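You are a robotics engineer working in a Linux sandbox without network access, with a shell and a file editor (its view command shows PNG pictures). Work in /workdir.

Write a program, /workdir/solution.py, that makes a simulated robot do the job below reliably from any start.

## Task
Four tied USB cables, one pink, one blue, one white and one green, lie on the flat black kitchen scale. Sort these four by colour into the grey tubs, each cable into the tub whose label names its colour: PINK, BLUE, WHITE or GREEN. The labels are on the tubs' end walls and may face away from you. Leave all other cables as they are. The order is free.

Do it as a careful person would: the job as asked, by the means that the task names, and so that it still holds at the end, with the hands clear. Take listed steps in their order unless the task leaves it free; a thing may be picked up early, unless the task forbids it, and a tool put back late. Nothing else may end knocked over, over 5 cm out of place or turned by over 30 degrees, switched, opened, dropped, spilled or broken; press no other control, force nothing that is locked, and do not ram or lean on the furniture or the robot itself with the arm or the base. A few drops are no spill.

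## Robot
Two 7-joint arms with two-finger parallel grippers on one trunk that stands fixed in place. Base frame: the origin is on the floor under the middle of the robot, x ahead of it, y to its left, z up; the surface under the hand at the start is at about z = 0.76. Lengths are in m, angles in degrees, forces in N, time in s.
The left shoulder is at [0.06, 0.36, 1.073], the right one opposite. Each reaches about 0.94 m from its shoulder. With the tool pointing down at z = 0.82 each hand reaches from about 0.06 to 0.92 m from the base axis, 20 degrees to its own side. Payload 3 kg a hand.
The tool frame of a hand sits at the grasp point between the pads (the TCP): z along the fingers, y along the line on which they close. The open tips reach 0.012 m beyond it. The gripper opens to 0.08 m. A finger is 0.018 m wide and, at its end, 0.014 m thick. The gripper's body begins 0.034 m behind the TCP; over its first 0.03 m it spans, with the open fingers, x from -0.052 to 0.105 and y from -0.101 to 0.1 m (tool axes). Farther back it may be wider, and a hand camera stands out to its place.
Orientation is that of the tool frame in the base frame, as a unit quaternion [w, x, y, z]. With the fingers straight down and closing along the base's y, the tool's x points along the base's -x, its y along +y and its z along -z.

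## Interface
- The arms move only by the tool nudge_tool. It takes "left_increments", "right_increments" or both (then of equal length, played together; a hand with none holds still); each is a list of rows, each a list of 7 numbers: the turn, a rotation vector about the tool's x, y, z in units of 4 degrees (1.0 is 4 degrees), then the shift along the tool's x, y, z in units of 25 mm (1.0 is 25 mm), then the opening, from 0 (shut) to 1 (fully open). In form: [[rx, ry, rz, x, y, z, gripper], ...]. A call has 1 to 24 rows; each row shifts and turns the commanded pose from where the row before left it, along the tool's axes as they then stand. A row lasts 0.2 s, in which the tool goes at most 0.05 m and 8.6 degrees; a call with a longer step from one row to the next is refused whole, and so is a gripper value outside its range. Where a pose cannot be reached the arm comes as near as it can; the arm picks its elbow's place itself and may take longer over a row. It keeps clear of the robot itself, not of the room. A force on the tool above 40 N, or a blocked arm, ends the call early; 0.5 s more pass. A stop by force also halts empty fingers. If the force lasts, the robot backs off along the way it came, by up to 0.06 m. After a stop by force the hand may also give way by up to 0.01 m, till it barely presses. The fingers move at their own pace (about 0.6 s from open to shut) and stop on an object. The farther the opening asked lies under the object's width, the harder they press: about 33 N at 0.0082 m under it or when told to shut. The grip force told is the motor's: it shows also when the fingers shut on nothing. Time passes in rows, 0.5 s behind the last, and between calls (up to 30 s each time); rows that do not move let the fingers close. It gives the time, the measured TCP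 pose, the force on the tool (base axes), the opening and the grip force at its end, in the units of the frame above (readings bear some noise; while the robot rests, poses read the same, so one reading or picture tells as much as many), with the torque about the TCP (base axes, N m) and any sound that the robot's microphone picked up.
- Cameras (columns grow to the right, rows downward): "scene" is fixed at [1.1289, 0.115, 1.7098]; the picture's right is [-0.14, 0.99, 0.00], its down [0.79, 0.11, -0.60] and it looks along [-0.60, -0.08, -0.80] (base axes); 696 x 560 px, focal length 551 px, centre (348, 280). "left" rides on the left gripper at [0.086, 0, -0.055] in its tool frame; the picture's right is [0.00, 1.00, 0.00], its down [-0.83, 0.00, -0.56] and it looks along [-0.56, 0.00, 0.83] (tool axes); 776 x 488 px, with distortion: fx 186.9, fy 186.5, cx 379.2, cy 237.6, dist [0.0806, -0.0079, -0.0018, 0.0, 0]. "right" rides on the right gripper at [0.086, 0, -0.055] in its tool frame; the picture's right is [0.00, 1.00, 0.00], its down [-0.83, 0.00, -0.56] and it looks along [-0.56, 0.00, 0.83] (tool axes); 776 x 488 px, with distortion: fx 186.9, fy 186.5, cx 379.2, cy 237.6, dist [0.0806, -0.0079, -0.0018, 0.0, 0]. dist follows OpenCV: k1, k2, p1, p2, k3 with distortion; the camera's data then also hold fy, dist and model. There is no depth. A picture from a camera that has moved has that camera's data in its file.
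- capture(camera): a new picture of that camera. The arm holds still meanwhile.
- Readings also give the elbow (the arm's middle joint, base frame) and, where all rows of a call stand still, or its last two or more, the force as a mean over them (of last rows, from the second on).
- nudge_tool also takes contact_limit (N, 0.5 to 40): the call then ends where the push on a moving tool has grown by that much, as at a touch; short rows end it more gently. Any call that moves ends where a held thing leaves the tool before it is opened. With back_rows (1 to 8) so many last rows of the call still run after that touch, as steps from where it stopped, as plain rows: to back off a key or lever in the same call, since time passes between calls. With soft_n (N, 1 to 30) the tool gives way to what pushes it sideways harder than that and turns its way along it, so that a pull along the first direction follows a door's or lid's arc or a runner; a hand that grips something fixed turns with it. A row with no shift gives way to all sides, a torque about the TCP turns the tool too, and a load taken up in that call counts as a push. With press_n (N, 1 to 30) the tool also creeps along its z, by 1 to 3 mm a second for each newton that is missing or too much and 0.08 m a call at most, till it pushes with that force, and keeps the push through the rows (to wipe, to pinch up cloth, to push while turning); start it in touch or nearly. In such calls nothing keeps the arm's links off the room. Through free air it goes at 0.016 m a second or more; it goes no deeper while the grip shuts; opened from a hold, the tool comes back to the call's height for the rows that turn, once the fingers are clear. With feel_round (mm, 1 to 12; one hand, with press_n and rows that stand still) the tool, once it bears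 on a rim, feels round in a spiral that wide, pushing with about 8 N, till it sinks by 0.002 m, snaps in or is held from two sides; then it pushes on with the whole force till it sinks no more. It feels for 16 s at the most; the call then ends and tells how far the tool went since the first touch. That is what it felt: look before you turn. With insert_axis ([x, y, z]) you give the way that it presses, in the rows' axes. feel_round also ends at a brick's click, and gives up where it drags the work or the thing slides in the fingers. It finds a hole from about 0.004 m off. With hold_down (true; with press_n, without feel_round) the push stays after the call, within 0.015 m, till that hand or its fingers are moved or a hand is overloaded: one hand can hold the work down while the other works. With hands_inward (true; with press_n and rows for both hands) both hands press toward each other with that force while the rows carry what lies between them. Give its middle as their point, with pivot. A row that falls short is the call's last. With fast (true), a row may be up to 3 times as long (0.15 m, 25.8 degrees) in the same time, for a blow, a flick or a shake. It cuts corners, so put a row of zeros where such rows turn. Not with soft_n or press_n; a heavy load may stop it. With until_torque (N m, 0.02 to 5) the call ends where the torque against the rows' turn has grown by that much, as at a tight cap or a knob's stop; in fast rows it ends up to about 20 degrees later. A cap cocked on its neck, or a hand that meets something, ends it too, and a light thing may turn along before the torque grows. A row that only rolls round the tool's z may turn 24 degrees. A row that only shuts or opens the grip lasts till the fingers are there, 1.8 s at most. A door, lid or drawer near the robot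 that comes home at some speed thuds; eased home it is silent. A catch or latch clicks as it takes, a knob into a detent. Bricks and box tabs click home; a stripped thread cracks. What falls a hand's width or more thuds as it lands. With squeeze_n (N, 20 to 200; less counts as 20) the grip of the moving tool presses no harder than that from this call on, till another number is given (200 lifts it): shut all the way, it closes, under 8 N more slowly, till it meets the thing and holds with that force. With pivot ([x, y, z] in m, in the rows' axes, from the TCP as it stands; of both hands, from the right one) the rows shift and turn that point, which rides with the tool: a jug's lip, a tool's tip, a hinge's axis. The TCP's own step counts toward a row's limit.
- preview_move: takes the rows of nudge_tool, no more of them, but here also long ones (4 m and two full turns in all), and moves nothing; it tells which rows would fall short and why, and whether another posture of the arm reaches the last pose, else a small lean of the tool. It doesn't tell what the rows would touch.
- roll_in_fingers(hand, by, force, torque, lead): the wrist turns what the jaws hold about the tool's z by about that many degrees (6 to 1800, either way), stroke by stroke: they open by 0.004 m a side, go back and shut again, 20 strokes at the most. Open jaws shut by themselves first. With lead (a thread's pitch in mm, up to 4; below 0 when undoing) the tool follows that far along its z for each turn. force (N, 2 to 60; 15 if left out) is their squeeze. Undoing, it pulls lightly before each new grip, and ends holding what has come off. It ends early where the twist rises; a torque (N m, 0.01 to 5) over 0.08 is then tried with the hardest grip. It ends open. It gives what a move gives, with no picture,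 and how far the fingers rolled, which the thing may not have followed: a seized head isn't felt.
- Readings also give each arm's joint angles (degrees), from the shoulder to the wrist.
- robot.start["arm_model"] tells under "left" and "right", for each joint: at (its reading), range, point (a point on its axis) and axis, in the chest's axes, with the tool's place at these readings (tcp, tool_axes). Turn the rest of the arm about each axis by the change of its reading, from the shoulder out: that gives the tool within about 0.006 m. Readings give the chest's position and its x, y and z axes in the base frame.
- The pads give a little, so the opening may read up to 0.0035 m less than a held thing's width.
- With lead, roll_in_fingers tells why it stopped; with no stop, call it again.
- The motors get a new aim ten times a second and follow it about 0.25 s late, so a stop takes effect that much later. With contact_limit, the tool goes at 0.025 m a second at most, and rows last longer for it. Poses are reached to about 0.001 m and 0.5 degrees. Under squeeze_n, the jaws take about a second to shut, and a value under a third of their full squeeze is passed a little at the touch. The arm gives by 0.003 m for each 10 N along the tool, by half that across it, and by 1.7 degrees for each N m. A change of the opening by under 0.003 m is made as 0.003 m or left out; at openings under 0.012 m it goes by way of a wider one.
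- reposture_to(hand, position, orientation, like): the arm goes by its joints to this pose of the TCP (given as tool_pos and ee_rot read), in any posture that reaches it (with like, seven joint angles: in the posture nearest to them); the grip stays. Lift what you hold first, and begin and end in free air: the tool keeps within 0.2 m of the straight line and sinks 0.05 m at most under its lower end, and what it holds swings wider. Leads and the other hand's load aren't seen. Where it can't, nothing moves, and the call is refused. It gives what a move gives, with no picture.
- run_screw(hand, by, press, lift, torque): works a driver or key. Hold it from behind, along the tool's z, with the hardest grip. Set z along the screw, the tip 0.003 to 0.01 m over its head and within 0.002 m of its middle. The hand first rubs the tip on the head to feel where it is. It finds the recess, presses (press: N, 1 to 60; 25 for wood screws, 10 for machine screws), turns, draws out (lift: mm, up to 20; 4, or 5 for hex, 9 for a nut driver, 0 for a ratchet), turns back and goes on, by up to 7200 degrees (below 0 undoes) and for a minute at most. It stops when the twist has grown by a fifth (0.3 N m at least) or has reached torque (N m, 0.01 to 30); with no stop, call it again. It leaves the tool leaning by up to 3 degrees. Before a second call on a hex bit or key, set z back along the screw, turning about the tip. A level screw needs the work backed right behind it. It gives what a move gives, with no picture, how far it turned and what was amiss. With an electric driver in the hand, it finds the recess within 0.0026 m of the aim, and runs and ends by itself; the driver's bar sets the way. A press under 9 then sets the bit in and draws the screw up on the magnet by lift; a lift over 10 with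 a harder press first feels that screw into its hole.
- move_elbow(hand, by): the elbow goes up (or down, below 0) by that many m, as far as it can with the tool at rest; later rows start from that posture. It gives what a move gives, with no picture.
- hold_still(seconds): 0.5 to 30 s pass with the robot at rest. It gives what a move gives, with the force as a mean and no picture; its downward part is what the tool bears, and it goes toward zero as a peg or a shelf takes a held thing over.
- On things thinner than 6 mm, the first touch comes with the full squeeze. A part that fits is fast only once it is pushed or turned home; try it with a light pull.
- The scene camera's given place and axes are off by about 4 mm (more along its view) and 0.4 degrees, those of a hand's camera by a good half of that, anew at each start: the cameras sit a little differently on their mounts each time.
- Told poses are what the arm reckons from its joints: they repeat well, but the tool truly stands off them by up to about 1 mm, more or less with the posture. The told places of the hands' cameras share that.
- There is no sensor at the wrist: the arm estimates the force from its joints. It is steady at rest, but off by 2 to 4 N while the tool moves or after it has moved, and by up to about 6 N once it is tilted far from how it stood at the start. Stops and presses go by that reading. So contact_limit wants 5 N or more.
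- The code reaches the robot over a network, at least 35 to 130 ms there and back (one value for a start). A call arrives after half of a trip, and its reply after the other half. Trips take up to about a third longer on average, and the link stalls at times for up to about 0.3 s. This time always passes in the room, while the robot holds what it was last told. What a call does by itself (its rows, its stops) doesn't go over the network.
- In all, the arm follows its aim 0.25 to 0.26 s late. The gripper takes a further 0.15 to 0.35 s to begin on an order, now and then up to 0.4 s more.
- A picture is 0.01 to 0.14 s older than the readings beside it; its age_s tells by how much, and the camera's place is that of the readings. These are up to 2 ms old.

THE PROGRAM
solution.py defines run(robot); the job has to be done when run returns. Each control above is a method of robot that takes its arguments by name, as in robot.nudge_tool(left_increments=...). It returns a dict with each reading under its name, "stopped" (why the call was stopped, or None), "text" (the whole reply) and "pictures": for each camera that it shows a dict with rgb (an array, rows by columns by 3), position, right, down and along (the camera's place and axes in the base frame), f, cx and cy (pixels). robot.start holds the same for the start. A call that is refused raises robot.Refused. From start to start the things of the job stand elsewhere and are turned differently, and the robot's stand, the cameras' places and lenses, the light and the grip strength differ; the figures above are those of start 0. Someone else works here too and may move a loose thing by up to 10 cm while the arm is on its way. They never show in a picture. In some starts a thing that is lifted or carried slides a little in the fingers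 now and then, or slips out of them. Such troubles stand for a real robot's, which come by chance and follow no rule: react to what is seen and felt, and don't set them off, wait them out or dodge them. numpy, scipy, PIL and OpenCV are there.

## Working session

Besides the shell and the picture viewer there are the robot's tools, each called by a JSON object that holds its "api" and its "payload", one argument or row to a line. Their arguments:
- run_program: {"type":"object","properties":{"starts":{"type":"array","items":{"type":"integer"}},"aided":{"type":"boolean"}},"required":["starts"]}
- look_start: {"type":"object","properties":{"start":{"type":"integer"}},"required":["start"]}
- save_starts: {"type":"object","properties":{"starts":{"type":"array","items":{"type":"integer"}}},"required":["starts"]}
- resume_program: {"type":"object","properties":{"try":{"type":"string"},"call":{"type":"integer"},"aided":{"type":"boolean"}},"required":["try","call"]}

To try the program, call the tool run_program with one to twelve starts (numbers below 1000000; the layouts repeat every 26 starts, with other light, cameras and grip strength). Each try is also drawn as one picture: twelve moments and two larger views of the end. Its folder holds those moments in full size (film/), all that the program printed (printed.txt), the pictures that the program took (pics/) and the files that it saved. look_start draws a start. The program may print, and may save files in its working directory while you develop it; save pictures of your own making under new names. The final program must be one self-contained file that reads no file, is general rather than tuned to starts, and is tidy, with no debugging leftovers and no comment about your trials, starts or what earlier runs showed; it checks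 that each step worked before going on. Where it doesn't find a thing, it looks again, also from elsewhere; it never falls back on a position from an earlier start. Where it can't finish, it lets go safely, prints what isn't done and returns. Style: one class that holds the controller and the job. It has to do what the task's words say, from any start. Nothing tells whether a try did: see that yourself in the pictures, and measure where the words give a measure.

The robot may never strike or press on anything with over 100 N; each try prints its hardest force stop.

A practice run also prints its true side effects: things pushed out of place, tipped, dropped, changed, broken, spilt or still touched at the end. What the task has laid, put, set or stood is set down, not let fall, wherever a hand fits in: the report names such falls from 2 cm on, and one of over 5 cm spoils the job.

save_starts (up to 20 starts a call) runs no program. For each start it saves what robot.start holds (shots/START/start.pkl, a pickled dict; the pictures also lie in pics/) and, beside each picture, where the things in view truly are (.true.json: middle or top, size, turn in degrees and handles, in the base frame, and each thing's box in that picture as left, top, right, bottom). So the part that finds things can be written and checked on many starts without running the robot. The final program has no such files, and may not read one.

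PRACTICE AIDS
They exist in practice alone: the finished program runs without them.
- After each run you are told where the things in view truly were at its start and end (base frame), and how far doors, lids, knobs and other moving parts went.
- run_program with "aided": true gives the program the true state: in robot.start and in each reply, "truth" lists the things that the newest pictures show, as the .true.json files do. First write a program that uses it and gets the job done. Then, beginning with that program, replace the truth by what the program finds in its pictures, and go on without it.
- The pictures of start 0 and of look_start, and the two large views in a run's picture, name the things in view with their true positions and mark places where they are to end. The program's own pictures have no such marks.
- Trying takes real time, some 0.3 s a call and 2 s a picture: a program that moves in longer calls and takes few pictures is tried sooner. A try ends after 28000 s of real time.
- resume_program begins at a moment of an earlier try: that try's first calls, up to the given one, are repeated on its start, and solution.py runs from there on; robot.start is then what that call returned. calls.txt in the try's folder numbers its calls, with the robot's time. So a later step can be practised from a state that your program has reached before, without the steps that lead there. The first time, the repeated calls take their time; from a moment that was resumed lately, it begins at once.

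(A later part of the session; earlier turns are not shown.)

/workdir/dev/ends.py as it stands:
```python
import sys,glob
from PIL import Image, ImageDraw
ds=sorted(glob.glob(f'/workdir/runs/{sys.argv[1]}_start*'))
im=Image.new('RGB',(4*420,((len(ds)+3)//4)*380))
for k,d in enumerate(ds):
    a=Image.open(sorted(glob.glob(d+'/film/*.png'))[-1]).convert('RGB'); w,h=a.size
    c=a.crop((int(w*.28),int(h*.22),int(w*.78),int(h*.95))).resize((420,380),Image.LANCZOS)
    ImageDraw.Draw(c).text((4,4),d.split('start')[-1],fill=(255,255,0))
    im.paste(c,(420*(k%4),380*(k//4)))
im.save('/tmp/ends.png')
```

{"api": "run_program", "payload": {
  "starts": [5201,5202,5204,5205,5207,5208,5210,5213,5214,5217,5219,5222],
  "aided": false
}}

```text
start 5201: the program ran to its end; ended at 140 s after 115 calls; force stops 0; side effects: none; picture: runs/029_start5201/film.png
truly, at the start (base frame, m): pink tied USB cable middle [0.545, 0.001, 0.786], turned -90.0 degrees; tub marked PINK middle [0.625, 0.365, 0.782], turned 14.0 degrees; blue tied USB cable middle [0.6, 0.0, 0.785], turned -90.0 degrees; tub marked BLUE middle [0.657, 0.181, 0.782], turned 8.0 degrees; white tied USB cable middle [0.656, 0.001, 0.785], turned -90.0 degrees; tub marked WHITE middle [0.65, -0.18, 0.782], turned -90.0 degrees; green tied USB cable middle [0.715, -0.011, 0.785], turned -82.0 degrees; tub marked GREEN middle [0.689, -0.352, 0.782], turned 115.0 degrees; kitchen scale tare button middle [0.544, -0.055, 0.779], slid to -0.0 (shut 0.0, open 0.002); kitchen scale middle [0.63, 0.0, 0.769], turned -90.0 degrees; green small USB plug middle [0.787, -0.034, 0.764], turned -122.0 degrees; glass dipping dish middle [0.85, -0.135, 0.77], turned -90.0 degrees; loose orange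 rubber ring middle [0.857, -0.076, 0.761]; copper wool tip cleaner middle [0.82, 0.193, 0.776], turned -90.0 degrees; holder jaw middle [0.854, 0.267, 0.776], slid to -0.0 (shut 0.0, open 0.03); soldering iron cord middle [0.895, -0.269, 0.768]
truly, at the end (base frame, m): pink tied USB cable middle [0.623, 0.366, 0.771], turned -74.0 degrees; tub marked PINK middle [0.625, 0.365, 0.782], turned 14.0 degrees; blue tied USB cable middle [0.654, 0.182, 0.771], turned -82.0 degrees; tub marked BLUE middle [0.657, 0.181, 0.782], turned 8.0 degrees; white tied USB cable middle [0.647, -0.178, 0.771], turned 176.0 degrees; tub marked WHITE middle [0.65, -0.18, 0.782], turned -90.0 degrees; green tied USB cable middle [0.688, -0.351, 0.771], turned -153.0 degrees; tub marked GREEN middle [0.689, -0.352, 0.782], turned 115.0 degrees
truly, parts that move: kitchen scale tare button slides from 0 (shut) to 2 (open) mm: -0 at the start, -0 to -0 on the way, -0 at the end; holder jaw slides from 0 (shut) to 30 (open) mm: -0 at the start, -0 to -0 on the way, -0 at the end
Done: each of the four cables lies in its tub.

start 5202: the program ran to its end; ended at 170 s after 126 calls; force stops 0; side effects: none; picture: runs/029_start5202/film.png
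truly, at the start (base frame, m): pink tied USB cable middle [0.545, 0.001, 0.786], turned -90.0 degrees; tub marked PINK middle [0.678, 0.369, 0.782], turned 55.0 degrees; blue tied USB cable middle [0.6, 0.0, 0.785], turned -90.0 degrees; tub marked BLUE middle [0.65, 0.18, 0.782], turned -90.0 degrees; white tied USB cable middle [0.656, 0.001, 0.785], turned -90.0 degrees; tub marked WHITE middle [0.65, -0.18, 0.782], turned -90.0 degrees; green tied USB cable middle [0.711, 0.0, 0.785], turned -90.0 degrees; tub marked GREEN middle [0.636, -0.342, 0.782], turned -104.0 degrees; kitchen scale middle [0.63, 0.0, 0.769], turned -90.0 degrees; kitchen scale tare button middle [0.544, -0.055, 0.779], slid to -0.0 (shut 0.0, open 0.002); copper wool tip cleaner middle [0.82, 0.193, 0.776], turned -90.0 degrees; soldering iron cord middle [0.895, -0.269, 0.768]; glass dipping dish middle [0.85, -0.135, 0.77], turned -90.0 degrees; holder jaw middle [0.854, 0.267, 0.776], slid to -0.0 (shut 0.0, open 0.03); green wide USB plug middle [0.791, 0.045, 0.763], turned 114.0 degrees; circuit board holder middle [0.855, 0.267, 0.769], turned -112.0 degrees
truly, at the end (base frame, m): pink tied USB cable middle [0.718, 0.421, 0.771], turned -35.0 degrees; tub marked PINK middle [0.719, 0.422, 0.782], turned 56.0 degrees; blue tied USB cable middle [0.65, 0.182, 0.771], turned 180.0 degrees; tub marked BLUE middle [0.65, 0.18, 0.782], turned -90.0 degrees; white tied USB cable middle [0.65, -0.182, 0.771], turned 0.0 degrees; tub marked WHITE middle [0.65, -0.18, 0.782], turned -90.0 degrees; green tied USB cable middle [0.637, -0.342, 0.771], turned -12.0 degrees; tub marked GREEN middle [0.636, -0.342, 0.782], turned -104.0 degrees
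truly, parts that move: kitchen scale tare button slides from 0 (shut) to 2 (open) mm: -0 at the start, -0 to -0 on the way, -0 at the end; holder jaw slides from 0 (shut) to 30 (open) mm: -0 at the start, -0 to -0 on the way, -0 at the end
Done: each of the four cables lies in its tub.

start 5204: the program ran to its end; ended at 151 s after 116 calls; force stops 0; side effects: none; picture: runs/029_start5204/film.png
truly, at the start (base frame, m): pink tied USB cable middle [0.54, 0.068, 0.785], turned -91.0 degrees; tub marked PINK middle [0.661, 0.427, 0.782], turned 69.0 degrees; blue tied USB cable middle [0.6, 0.05, 0.785], turned -90.0 degrees; tub marked BLUE middle [0.621, 0.221, 0.782], turned -96.0 degrees; white tied USB cable middle [0.656, 0.051, 0.785], turned -90.0 degrees; tub marked WHITE middle [0.65, -0.13, 0.782], turned -90.0 degrees; green tied USB cable middle [0.711, 0.05, 0.785], turned -90.0 degrees; tub marked GREEN middle [0.642, -0.284, 0.782], turned 163.0 degrees; kitchen scale tare button middle [0.544, -0.005, 0.779], slid to -0.0 (shut 0.0, open 0.002); kitchen scale middle [0.63, 0.05, 0.769], turned -90.0 degrees; glass dipping dish middle [0.85, -0.085, 0.77], turned -90.0 degrees; green small USB plug middle [0.787, 0.016, 0.764], turned -122.0 degrees; soldering iron cord middle [0.895, -0.219, 0.768]; loose orange rubber ring middle [0.857, -0.026, 0.761]; green untied USB cable middle [0.839, 0.05, 0.764]; blue small USB plug middle [0.904, -0.025, 0.764], turned -112.0 degrees
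truly, at the end (base frame, m): pink tied USB cable middle [0.657, 0.426, 0.771], turned -22.0 degrees; tub marked PINK middle [0.661, 0.427, 0.782], turned 69.0 degrees; blue tied USB cable middle [0.619, 0.219, 0.771], turned -6.0 degrees; tub marked BLUE middle [0.621, 0.221, 0.782], turned -96.0 degrees; white tied USB cable middle [0.651, -0.127, 0.771], turned 179.0 degrees; tub marked WHITE middle [0.65, -0.13, 0.782], turned -90.0 degrees; green tied USB cable middle [0.639, -0.284, 0.771], turned -105.0 degrees; tub marked GREEN middle [0.642, -0.284, 0.782], turned 163.0 degrees
truly, parts that move: kitchen scale tare button slides from 0 (shut) to 2 (open) mm: -0 at the start, -0 to -0 on the way, -0 at the end; holder jaw slides from 0 (shut) to 30 (open) mm: -0 at the start, -0 to -0 on the way, -0 at the end
Done: each of the four cables lies in its tub.

start 5205: the program ran to its end; ended at 185 s after 132 calls; force stops 0; side effects: none; picture: runs/029_start5205/film.png
truly, at the start (base frame, m): pink tied USB cable middle [0.543, 0.028, 0.785], turned 96.0 degrees; tub marked PINK middle [0.628, 0.324, 0.782], turned -100.0 degrees; blue tied USB cable middle [0.6, 0.0, 0.785], turned -90.0 degrees; tub marked BLUE middle [0.635, 0.167, 0.782], turned -83.0 degrees; white tied USB cable middle [0.656, 0.001, 0.785], turned -90.0 degrees; tub marked WHITE middle [0.639, -0.18, 0.782], turned -85.0 degrees; green tied USB cable middle [0.711, 0.0, 0.785], turned -90.0 degrees; tub marked GREEN middle [0.688, -0.343, 0.782], turned -18.0 degrees; copper wool tip cleaner middle [0.82, 0.193, 0.776], turned -90.0 degrees; kitchen scale middle [0.63, 0.0, 0.769], turned -90.0 degrees; holder jaw middle [0.854, 0.267, 0.776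], slid to -0.0 (shut 0.0, open 0.03); circuit board holder middle [0.855, 0.267, 0.769], turned -112.0 degrees; green wide USB plug middle [0.791, 0.045, 0.763], turned 114.0 degrees; kitchen scale tare button middle [0.544, -0.055, 0.779], slid to -0.0 (shut 0.0, open 0.002); rosin dish middle [0.862, 0.323, 0.763], turned -90.0 degrees; green small USB plug middle [0.787, -0.034, 0.764], turned -122.0 degrees
truly, at the end (base frame, m): pink tied USB cable middle [0.627, 0.327, 0.771], turned 170.0 degrees; tub marked PINK middle [0.628, 0.324, 0.782], turned -100.0 degrees; blue tied USB cable middle [0.638, 0.169, 0.771], turned -173.0 degrees; tub marked BLUE middle [0.635, 0.167, 0.782], turned -83.0 degrees; white tied USB cable middle [0.638, -0.178, 0.771], turned -177.0 degrees; tub marked WHITE middle [0.639, -0.18, 0.782], turned -85.0 degrees; green tied USB cable middle [0.687, -0.344, 0.771], turned -106.0 degrees; tub marked GREEN middle [0.688, -0.343, 0.782], turned -18.0 degrees
truly, parts that move: holder jaw slides from 0 (shut) to 30 (open) mm: -0 at the start, -0 to -0 on the way, -0 at the end; kitchen scale tare button slides from 0 (shut) to 2 (open) mm: -0 at the start, -0 to -0 on the way, -0 at the end; soldering station switch turns from -12 (shut) to 12 (open) degrees: -12 at the start, -12 to -12 on the way, -12 at the end
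Done: each of the four cables lies in its tub.

start 5207: the program ran to its end; ended at 174 s after 129 calls; force stops 0; side effects: none; picture: runs/029_start5207/film.png
truly, at the start (base frame, m): pink tied USB cable middle [0.595, 0.001, 0.786], turned -90.0 degrees; tub marked PINK middle [0.67, 0.4, 0.782], turned -111.0 degrees; blue tied USB cable middle [0.65, 0.0, 0.785], turned -90.0 degrees; tub marked BLUE middle [0.73, 0.185, 0.782], turned 169.0 degrees; white tied USB cable middle [0.706, 0.001, 0.785], turned -90.0 degrees; tub marked WHITE middle [0.7, -0.18, 0.782], turned -90.0 degrees; green tied USB cable middle [0.761, 0.0, 0.785], turned -90.0 degrees; tub marked GREEN middle [0.68, -0.353, 0.782], turned -50.0 degrees; kitchen scale tare button middle [0.594, -0.055, 0.779], slid to -0.0 (shut 0.0, open 0.002); kitchen scale middle [0.68, 0.0, 0.769], turned -90.0 degrees; green small USB plug middle [0.837, -0.034, 0.764], turned -122.0 degrees; glass dipping dish middle [0.9, -0.135, 0.77], turned -90.0 degrees; copper wool tip cleaner middle [0.87, 0.193, 0.776], turned -90.0 degrees; green wide USB plug middle [0.841, 0.045, 0.763], turned 114.0 degrees; holder jaw middle [0.904, 0.267, 0.776], slid to -0.0 (shut 0.0, open 0.03); green untied USB cable middle [0.889, 0.0, 0.764]
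truly, at the end (base frame, m): pink tied USB cable middle [0.666, 0.398, 0.771], turned -22.0 degrees; tub marked PINK middle [0.67, 0.4, 0.782], turned -111.0 degrees; blue tied USB cable middle [0.728, 0.186, 0.771], turned -100.0 degrees; tub marked BLUE middle [0.73, 0.185, 0.782], turned 169.0 degrees; white tied USB cable middle [0.701, -0.18, 0.771], turned -4.0 degrees; tub marked WHITE middle [0.7, -0.18, 0.782], turned -90.0 degrees; green tied USB cable middle [0.677, -0.353, 0.771], turned -139.0 degrees; tub marked GREEN middle [0.68, -0.353, 0.782], turned -50.0 degrees
truly, parts that move: kitchen scale tare button slides from 0 (shut) to 2 (open) mm: -0 at the start, -0 to -0 on the way, -0 at the end; holder jaw slides from 0 (shut) to 30 (open) mm: -0 at the start, -0 to -0 on the way, -0 at the end
Done: each of the four cables lies in its tub.

start 5208: the program ran to its end; ended at 149 s after 115 calls; force stops 0; side effects: none; picture: runs/029_start5208/film.png
truly, at the start (base frame, m): pink tied USB cable middle [0.545, 0.001, 0.786], turned -90.0 degrees; tub marked PINK middle [0.644, 0.308, 0.782], turned 46.0 degrees; blue tied USB cable middle [0.6, 0.0, 0.785], turned -90.0 degrees; tub marked BLUE middle [0.66, 0.152, 0.782], turned -91.0 degrees; white tied USB cable middle [0.656, 0.001, 0.785], turned -90.0 degrees; tub marked WHITE middle [0.65, -0.18, 0.782], turned -90.0 degrees; green tied USB cable middle [0.711, 0.001, 0.785], turned -90.0 degrees; tub marked GREEN middle [0.658, -0.347, 0.782], turned 117.0 degrees; kitchen scale tare button middle [0.544, -0.055, 0.779], slid to -0.0 (shut 0.0, open 0.002); copper wool tip cleaner middle [0.82, 0.193, 0.776], turned -90.0 degrees; glass dipping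 dish middle [0.85, -0.135, 0.77], turned -90.0 degrees; kitchen scale middle [0.63, 0.0, 0.769], turned -90.0 degrees; soldering iron cord middle [0.895, -0.269, 0.768]; holder jaw middle [0.854, 0.268, 0.776], slid to -0.0 (shut 0.0, open 0.03); circuit board holder middle [0.855, 0.267, 0.769], turned -112.0 degrees; green small USB plug middle [0.787, -0.034, 0.764], turned -122.0 degrees
truly, at the end (base frame, m): pink tied USB cable middle [0.641, 0.306, 0.771], turned -45.0 degrees; tub marked PINK middle [0.644, 0.308, 0.782], turned 46.0 degrees; blue tied USB cable middle [0.659, 0.149, 0.771], turned -1.0 degrees; tub marked BLUE middle [0.66, 0.152, 0.782], turned -91.0 degrees; white tied USB cable middle [0.651, -0.179, 0.771], turned -4.0 degrees; tub marked WHITE middle [0.65, -0.18, 0.782], turned -90.0 degrees; green tied USB cable middle [0.654, -0.346, 0.771], turned -153.0 degrees; tub marked GREEN middle [0.658, -0.347, 0.782], turned 117.0 degrees
truly, parts that move: kitchen scale tare button slides from 0 (shut) to 2 (open) mm: -0 at the start, -0 to -0 on the way, -0 at the end; holder jaw slides from 0 (shut) to 30 (open) mm: -0 at the start, -0 to -0 on the way, -0 at the end
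Done: each of the four cables lies in its tub.

start 5210: the program ran to its end; ended at 163 s after 120 calls; force stops 0; side effects: none; picture: runs/029_start5210/film.png
truly, at the start (base frame, m): pink tied USB cable middle [0.545, 0.001, 0.786], turned -90.0 degrees; tub marked PINK middle [0.621, 0.361, 0.782], turned -136.0 degrees; blue tied USB cable middle [0.6, 0.0, 0.785], turned -90.0 degrees; tub marked BLUE middle [0.65, 0.18, 0.782], turned -90.0 degrees; white tied USB cable middle [0.656, 0.001, 0.785], turned -90.0 degrees; tub marked WHITE middle [0.65, -0.18, 0.782], turned -90.0 degrees; green tied USB cable middle [0.711, 0.0, 0.785], turned -90.0 degrees; tub marked GREEN middle [0.645, -0.367, 0.782], turned -163.0 degrees; kitchen scale tare button middle [0.544, -0.055, 0.779], slid to -0.0 (shut 0.0, open 0.002); kitchen scale middle [0.63, 0.0, 0.769], turned -90.0 degrees; glass dipping dish middle [0.85, -0.135, 0.77], turned -90.0 degrees; green small USB plug middle [0.787, -0.034, 0.764], turned -122.0 degrees; soldering iron cord middle [0.895, -0.269, 0.768]; loose orange rubber ring middle [0.857, -0.076, 0.761]; copper wool tip cleaner middle [0.82, 0.193, 0.776], turned -90.0 degrees; green untied USB cable middle [0.839, 0.0, 0.764]
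truly, at the end (base frame, m): pink tied USB cable middle [0.618, 0.36, 0.771], turned -46.0 degrees; tub marked PINK middle [0.621, 0.361, 0.782], turned -136.0 degrees; blue tied USB cable middle [0.65, 0.183, 0.771], turned -179.0 degrees; tub marked BLUE middle [0.65, 0.18, 0.782], turned -90.0 degrees; white tied USB cable middle [0.649, -0.182, 0.771], turned -3.0 degrees; tub marked WHITE middle [0.65, -0.18, 0.782], turned -90.0 degrees; green tied USB cable middle [0.643, -0.368, 0.771], turned -71.0 degrees; tub marked GREEN middle [0.645, -0.367, 0.782], turned -163.0 degrees
truly, parts that move: kitchen scale tare button slides from 0 (shut) to 2 (open) mm: -0 at the start, -0 to -0 on the way, -0 at the end; holder jaw slides from 0 (shut) to 30 (open) mm: -0 at the start, -0 to -0 on the way, -0 at the end
Done: each of the four cables lies in its tub.

start 5213: the program ran to its end; ended at 171 s after 123 calls; force stops 0; side effects: none; picture: runs/029_start5213/film.png
truly, at the start (base frame, m): pink tied USB cable middle [0.595, 0.001, 0.786], turned -90.0 degrees; tub marked PINK middle [0.684, 0.397, 0.782], turned 38.0 degrees; blue tied USB cable middle [0.65, 0.0, 0.785], turned -90.0 degrees; tub marked BLUE middle [0.7, 0.18, 0.782], turned -90.0 degrees; white tied USB cable middle [0.706, 0.001, 0.785], turned -90.0 degrees; tub marked WHITE middle [0.7, -0.18, 0.782], turned -90.0 degrees; green tied USB cable middle [0.761, 0.0, 0.785], turned -90.0 degrees; tub marked GREEN middle [0.67, -0.335, 0.782], turned -121.0 degrees; kitchen scale tare button middle [0.594, -0.055, 0.779], slid to -0.0 (shut 0.0, open 0.002); kitchen scale middle [0.68, 0.0, 0.769], turned -90.0 degrees; copper wool tip cleaner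 middle [0.87, 0.193, 0.776], turned -90.0 degrees; glass dipping dish middle [0.9, -0.135, 0.77], turned -90.0 degrees; holder jaw middle [0.904, 0.267, 0.776], slid to -0.0 (shut 0.0, open 0.03); green small USB plug middle [0.837, -0.034, 0.764], turned -122.0 degrees; circuit board holder middle [0.905, 0.267, 0.769], turned -112.0 degrees; green wide USB plug middle [0.841, 0.045, 0.763], turned 114.0 degrees
truly, at the end (base frame, m): pink tied USB cable middle [0.722, 0.36, 0.771], turned -53.0 degrees; tub marked PINK middle [0.724, 0.36, 0.782], turned 38.0 degrees; blue tied USB cable middle [0.701, 0.181, 0.771], turned -180.0 degrees; tub marked BLUE middle [0.7, 0.18, 0.782], turned -90.0 degrees; white tied USB cable middle [0.7, -0.18, 0.771], turned -3.0 degrees; tub marked WHITE middle [0.7, -0.18, 0.782], turned -90.0 degrees; green tied USB cable middle [0.669, -0.336, 0.771], turned -29.0 degrees; tub marked GREEN middle [0.67, -0.335, 0.782], turned -121.0 degrees
truly, parts that move: kitchen scale tare button slides from 0 (shut) to 2 (open) mm: -0 at the start, -0 to -0 on the way, -0 at the end; holder jaw slides from 0 (shut) to 30 (open) mm: -0 at the start, -0 to -0 on the way, -0 at the end
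Done: each of the four cables lies in its tub.

start 5214: the program ran to its end; ended at 152 s after 117 calls; force stops 0; side effects: none; picture: runs/029_start5214/film.png
truly, at the start (base frame, m): pink tied USB cable middle [0.595, -0.049, 0.786], turned -90.0 degrees; tub marked PINK middle [0.735, 0.262, 0.782], turned -172.0 degrees; blue tied USB cable middle [0.65, -0.05, 0.785], turned -90.0 degrees; tub marked BLUE middle [0.683, 0.107, 0.782], turned 84.0 degrees; white tied USB cable middle [0.703, -0.025, 0.785], turned 91.0 degrees; tub marked WHITE middle [0.74, -0.233, 0.782], turned -85.0 degrees; green tied USB cable middle [0.761, -0.05, 0.785], turned -90.0 degrees; tub marked GREEN middle [0.739, -0.419, 0.782], turned -141.0 degrees; kitchen scale middle [0.68, -0.05, 0.769], turned -90.0 degrees; kitchen scale tare button middle [0.594, -0.105, 0.779], slid to -0.0 (shut 0.0, open 0.002); copper wool tip cleaner middle [0.87, 0.143, 0.776], turned -90.0 degrees; green wide USB plug middle [0.841, -0.005, 0.763], turned 114.0 degrees; holder jaw middle [0.904, 0.217, 0.776], slid to -0.0 (shut 0.0, open 0.03); circuit board holder middle [0.905, 0.217, 0.769], turned -112.0 degrees; green small USB plug middle [0.837, -0.084, 0.764], turned -122.0 degrees; rosin dish middle [0.911, 0.273, 0.763], turned -90.0 degrees
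truly, at the end (base frame, m): pink tied USB cable middle [0.731, 0.263, 0.771], turned -83.0 degrees; tub marked PINK middle [0.733, 0.262, 0.782], turned -172.0 degrees; blue tied USB cable middle [0.681, 0.105, 0.771], turned -6.0 degrees; tub marked BLUE middle [0.683, 0.107, 0.782], turned 84.0 degrees; white tied USB cable middle [0.741, -0.233, 0.771], turned 1.0 degrees; tub marked WHITE middle [0.74, -0.233, 0.782], turned -85.0 degrees; green tied USB cable middle [0.738, -0.419, 0.771], turned -49.0 degrees; tub marked GREEN middle [0.739, -0.419, 0.782], turned -141.0 degrees; kitchen scale tare button middle [0.594, -0.105, 0.779], slid to -0.0 (shut 0.0, open 0.002)
truly, parts that move: kitchen scale tare button slides from 0 (shut) to 2 (open) mm: -0 at the start, -0 to -0 on the way, -0 at the end; holder jaw slides from 0 (shut) to 30 (open) mm: -0 at the start, -0 to -0 on the way, -0 at the end; soldering station switch turns from -12 (shut) to 12 (open) degrees: -12 at the start, -12 to -12 on the way, -12 at the end; soldering heat dial turns from 0 (shut) to 270 (open) degrees: 0 at the start, 0 to 0 on the way, 0 at the end
Done: each of the four cables lies in its tub.

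start 5217: the program ran to its end; ended at 149 s after 112 calls; force stops 0; side effects: none; picture: runs/029_start5217/film.png
truly, at the start (base frame, m): pink tied USB cable middle [0.545, 0.001, 0.786], turned -90.0 degrees; tub marked PINK middle [0.621, 0.397, 0.782], turned -76.0 degrees; blue tied USB cable middle [0.6, 0.0, 0.785], turned -90.0 degrees; tub marked BLUE middle [0.633, 0.161, 0.782], turned 88.0 degrees; white tied USB cable middle [0.656, 0.001, 0.785], turned -90.0 degrees; tub marked WHITE middle [0.658, -0.194, 0.782], turned -89.0 degrees; green tied USB cable middle [0.711, 0.0, 0.785], turned -90.0 degrees; tub marked GREEN middle [0.621, -0.371, 0.782], turned 142.0 degrees; kitchen scale tare button middle [0.544, -0.055, 0.779], slid to -0.0 (shut 0.0, open 0.002); kitchen scale middle [0.63, 0.0, 0.769], turned -90.0 degrees; copper wool tip cleaner middle [0.82, 0.193, 0.776], turned -90.0 degrees; holder jaw middle [0.854, 0.267, 0.776], slid to -0.0 (shut 0.0, open 0.03); green small USB plug middle [0.787, -0.034, 0.764], turned -122.0 degrees; circuit board holder middle [0.855, 0.267, 0.769], turned -112.0 degrees; glass dipping dish middle [0.85, -0.135, 0.77], turned -90.0 degrees; green wide USB plug middle [0.791, 0.045, 0.763], turned 114.0 degrees
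truly, at the end (base frame, m): pink tied USB cable middle [0.621, 0.398, 0.771], turned -167.0 degrees; tub marked PINK middle [0.621, 0.397, 0.782], turned -76.0 degrees; blue tied USB cable middle [0.633, 0.158, 0.771], turned -3.0 degrees; tub marked BLUE middle [0.633, 0.161, 0.782], turned 88.0 degrees; white tied USB cable middle [0.658, -0.193, 0.771], turned 177.0 degrees; tub marked WHITE middle [0.658, -0.194, 0.782], turned -89.0 degrees; green tied USB cable middle [0.62, -0.37, 0.771], turned -126.0 degrees; tub marked GREEN middle [0.621, -0.371, 0.782], turned 142.0 degrees
truly, parts that move: kitchen scale tare button slides from 0 (shut) to 2 (open) mm: -0 at the start, -0 to -0 on the way, -0 at the end; holder jaw slides from 0 (shut) to 30 (open) mm: -0 at the start, -0 to -0 on the way, -0 at the end; lamp shade turns from -25 (shut) to 35 (open) degrees: -0 at the start, -0 to -0 on the way, -0 at the end
Done: each of the four cables lies in its tub.

start 5219: the program ran to its end; ended at 158 s after 117 calls; force stops 0; side effects: none; picture: runs/029_start5219/film.png
truly, at the start (base frame, m): pink tied USB cable middle [0.545, 0.051, 0.786], turned -90.0 degrees; tub marked PINK middle [0.628, 0.407, 0.782], turned 179.0 degrees; blue tied USB cable middle [0.6, 0.05, 0.785], turned -90.0 degrees; tub marked BLUE middle [0.666, 0.22, 0.782], turned -87.0 degrees; white tied USB cable middle [0.656, 0.051, 0.785], turned -90.0 degrees; tub marked WHITE middle [0.696, -0.116, 0.782], turned 84.0 degrees; green tied USB cable middle [0.724, 0.069, 0.785], turned -88.0 degrees; tub marked GREEN middle [0.705, -0.272, 0.782], turned -108.0 degrees; kitchen scale middle [0.63, 0.05, 0.769], turned -90.0 degrees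; kitchen scale tare button middle [0.544, -0.005, 0.779], slid to -0.0 (shut 0.0, open 0.002); copper wool tip cleaner middle [0.82, 0.243, 0.776], turned -90.0 degrees; green wide USB plug middle [0.791, 0.095, 0.763], turned 114.0 degrees; holder jaw middle [0.854, 0.317, 0.776], slid to -0.0 (shut 0.0, open 0.03); circuit board holder middle [0.855, 0.317, 0.769], turned -112.0 degrees; glass dipping dish middle [0.85, -0.085, 0.77], turned -90.0 degrees; soldering iron cord middle [0.895, -0.219, 0.768]
truly, at the end (base frame, m): pink tied USB cable middle [0.626, 0.409, 0.771], turned -92.0 degrees; tub marked PINK middle [0.628, 0.407, 0.782], turned 179.0 degrees; blue tied USB cable middle [0.664, 0.223, 0.771], turned -177.0 degrees; tub marked BLUE middle [0.666, 0.22, 0.782], turned -87.0 degrees; white tied USB cable middle [0.695, -0.118, 0.771], turned -9.0 degrees; tub marked WHITE middle [0.696, -0.116, 0.782], turned 84.0 degrees; green tied USB cable middle [0.705, -0.273, 0.771], turned -16.0 degrees; tub marked GREEN middle [0.705, -0.272, 0.782], turned -108.0 degrees
truly, parts that move: kitchen scale tare button slides from 0 (shut) to 2 (open) mm: -0 at the start, -0 to -0 on the way, -0 at the end; holder jaw slides from 0 (shut) to 30 (open) mm: -0 at the start, -0 to -0 on the way, -0 at the end
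Done: each of the four cables lies in its tub.

start 5222: the program ran to its end; ended at 150 s after 115 calls; force stops 0; side effects: none; picture: runs/029_start5222/film.png
truly, at the start (base frame, m): pink tied USB cable middle [0.545, -0.03, 0.787], turned -87.0 degrees; tub marked PINK middle [0.642, 0.345, 0.782], turned -50.0 degrees; blue tied USB cable middle [0.6, 0.0, 0.785], turned -90.0 degrees; tub marked BLUE middle [0.65, 0.18, 0.782], turned -90.0 degrees; white tied USB cable middle [0.656, 0.001, 0.785], turned -90.0 degrees; tub marked WHITE middle [0.692, -0.183, 0.782], turned -83.0 degrees; green tied USB cable middle [0.711, 0.001, 0.785], turned -90.0 degrees; tub marked GREEN middle [0.634, -0.322, 0.782], turned 100.0 degrees; kitchen scale tare button middle [0.544, -0.055, 0.779], slid to -0.0 (shut 0.0, open 0.002); kitchen scale middle [0.63, 0.0, 0.769], turned -90.0 degrees; copper wool tip cleaner middle [0.82, 0.193, 0.776], turned -90.0 degrees
truly, at the end (base frame, m): pink tied USB cable middle [0.64, 0.347, 0.771], turned -139.0 degrees; tub marked PINK middle [0.641, 0.345, 0.782], turned -50.0 degrees; blue tied USB cable middle [0.648, 0.176, 0.771], turned 1.0 degrees; tub marked BLUE middle [0.65, 0.18, 0.782], turned -90.0 degrees; white tied USB cable middle [0.691, -0.181, 0.771], turned -176.0 degrees; tub marked WHITE middle [0.692, -0.183, 0.782], turned -83.0 degrees; green tied USB cable middle [0.631, -0.321, 0.771], turned -170.0 degrees; tub marked GREEN middle [0.634, -0.322, 0.782], turned 100.0 degrees
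truly, parts that move: kitchen scale tare button slides from 0 (shut) to 2 (open) mm: -0 at the start, -0 to -0 on the way, -0 at the end; holder jaw slides from 0 (shut) to 30 (open) mm: -0 at the start, -0 to -0 on the way, -0 at the end; straight tweezers leaf turns from 0 (shut) to 3 (open) degrees: -0 at the start, -0 to -0 on the way, -0 at the end
Done: each of the four cables lies in its tub.
```

```bash
cd /workdir; cmp dev/main.py solution.py && echo same; python3 -m py_compile solution.py && echo compiles; wc -l solution.py; grep -n -i -E "open\(|imwrite|pickle|truth|savez|\.save\(|start [0-9]|trial" solution.py; python3 dev/ends.py 029; ls -la /tmp/ends.png
```

```text
same
compiles
895 solution.py
-rw-r--r-- 1 agent agent 2172977 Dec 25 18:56 /tmp/ends.png
```

View /tmp/ends.png

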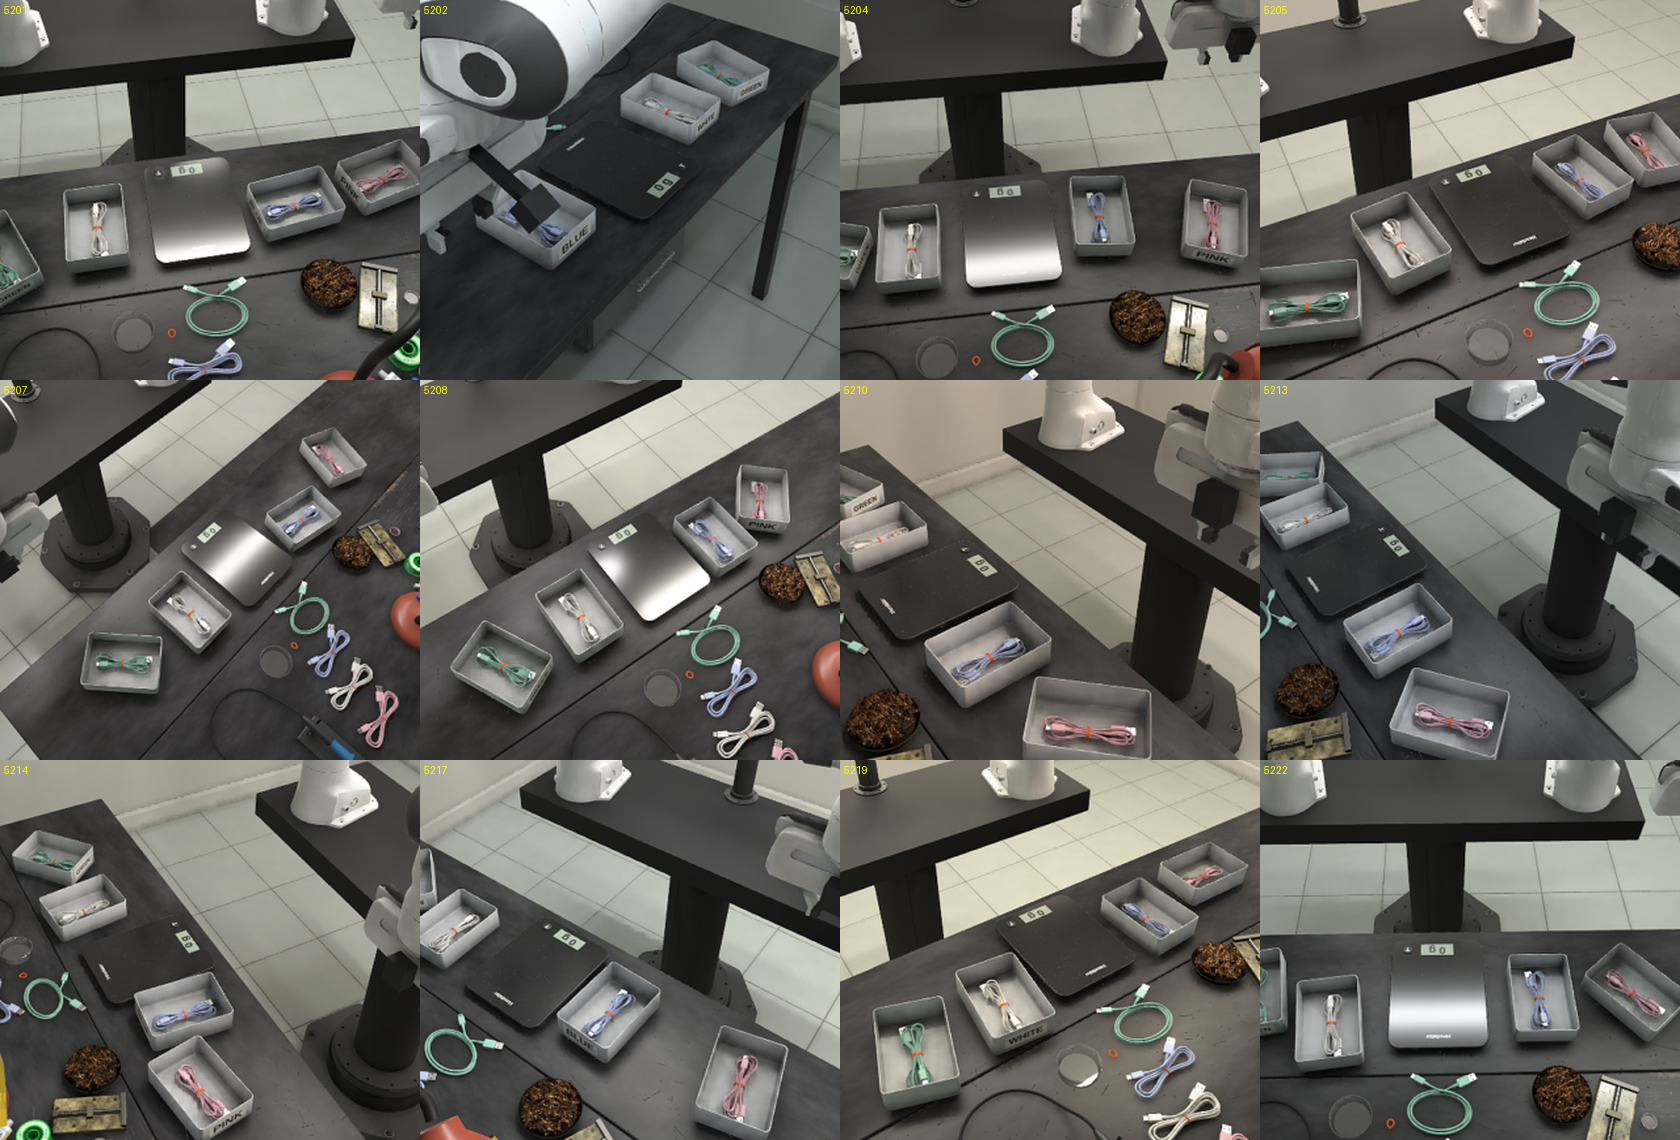

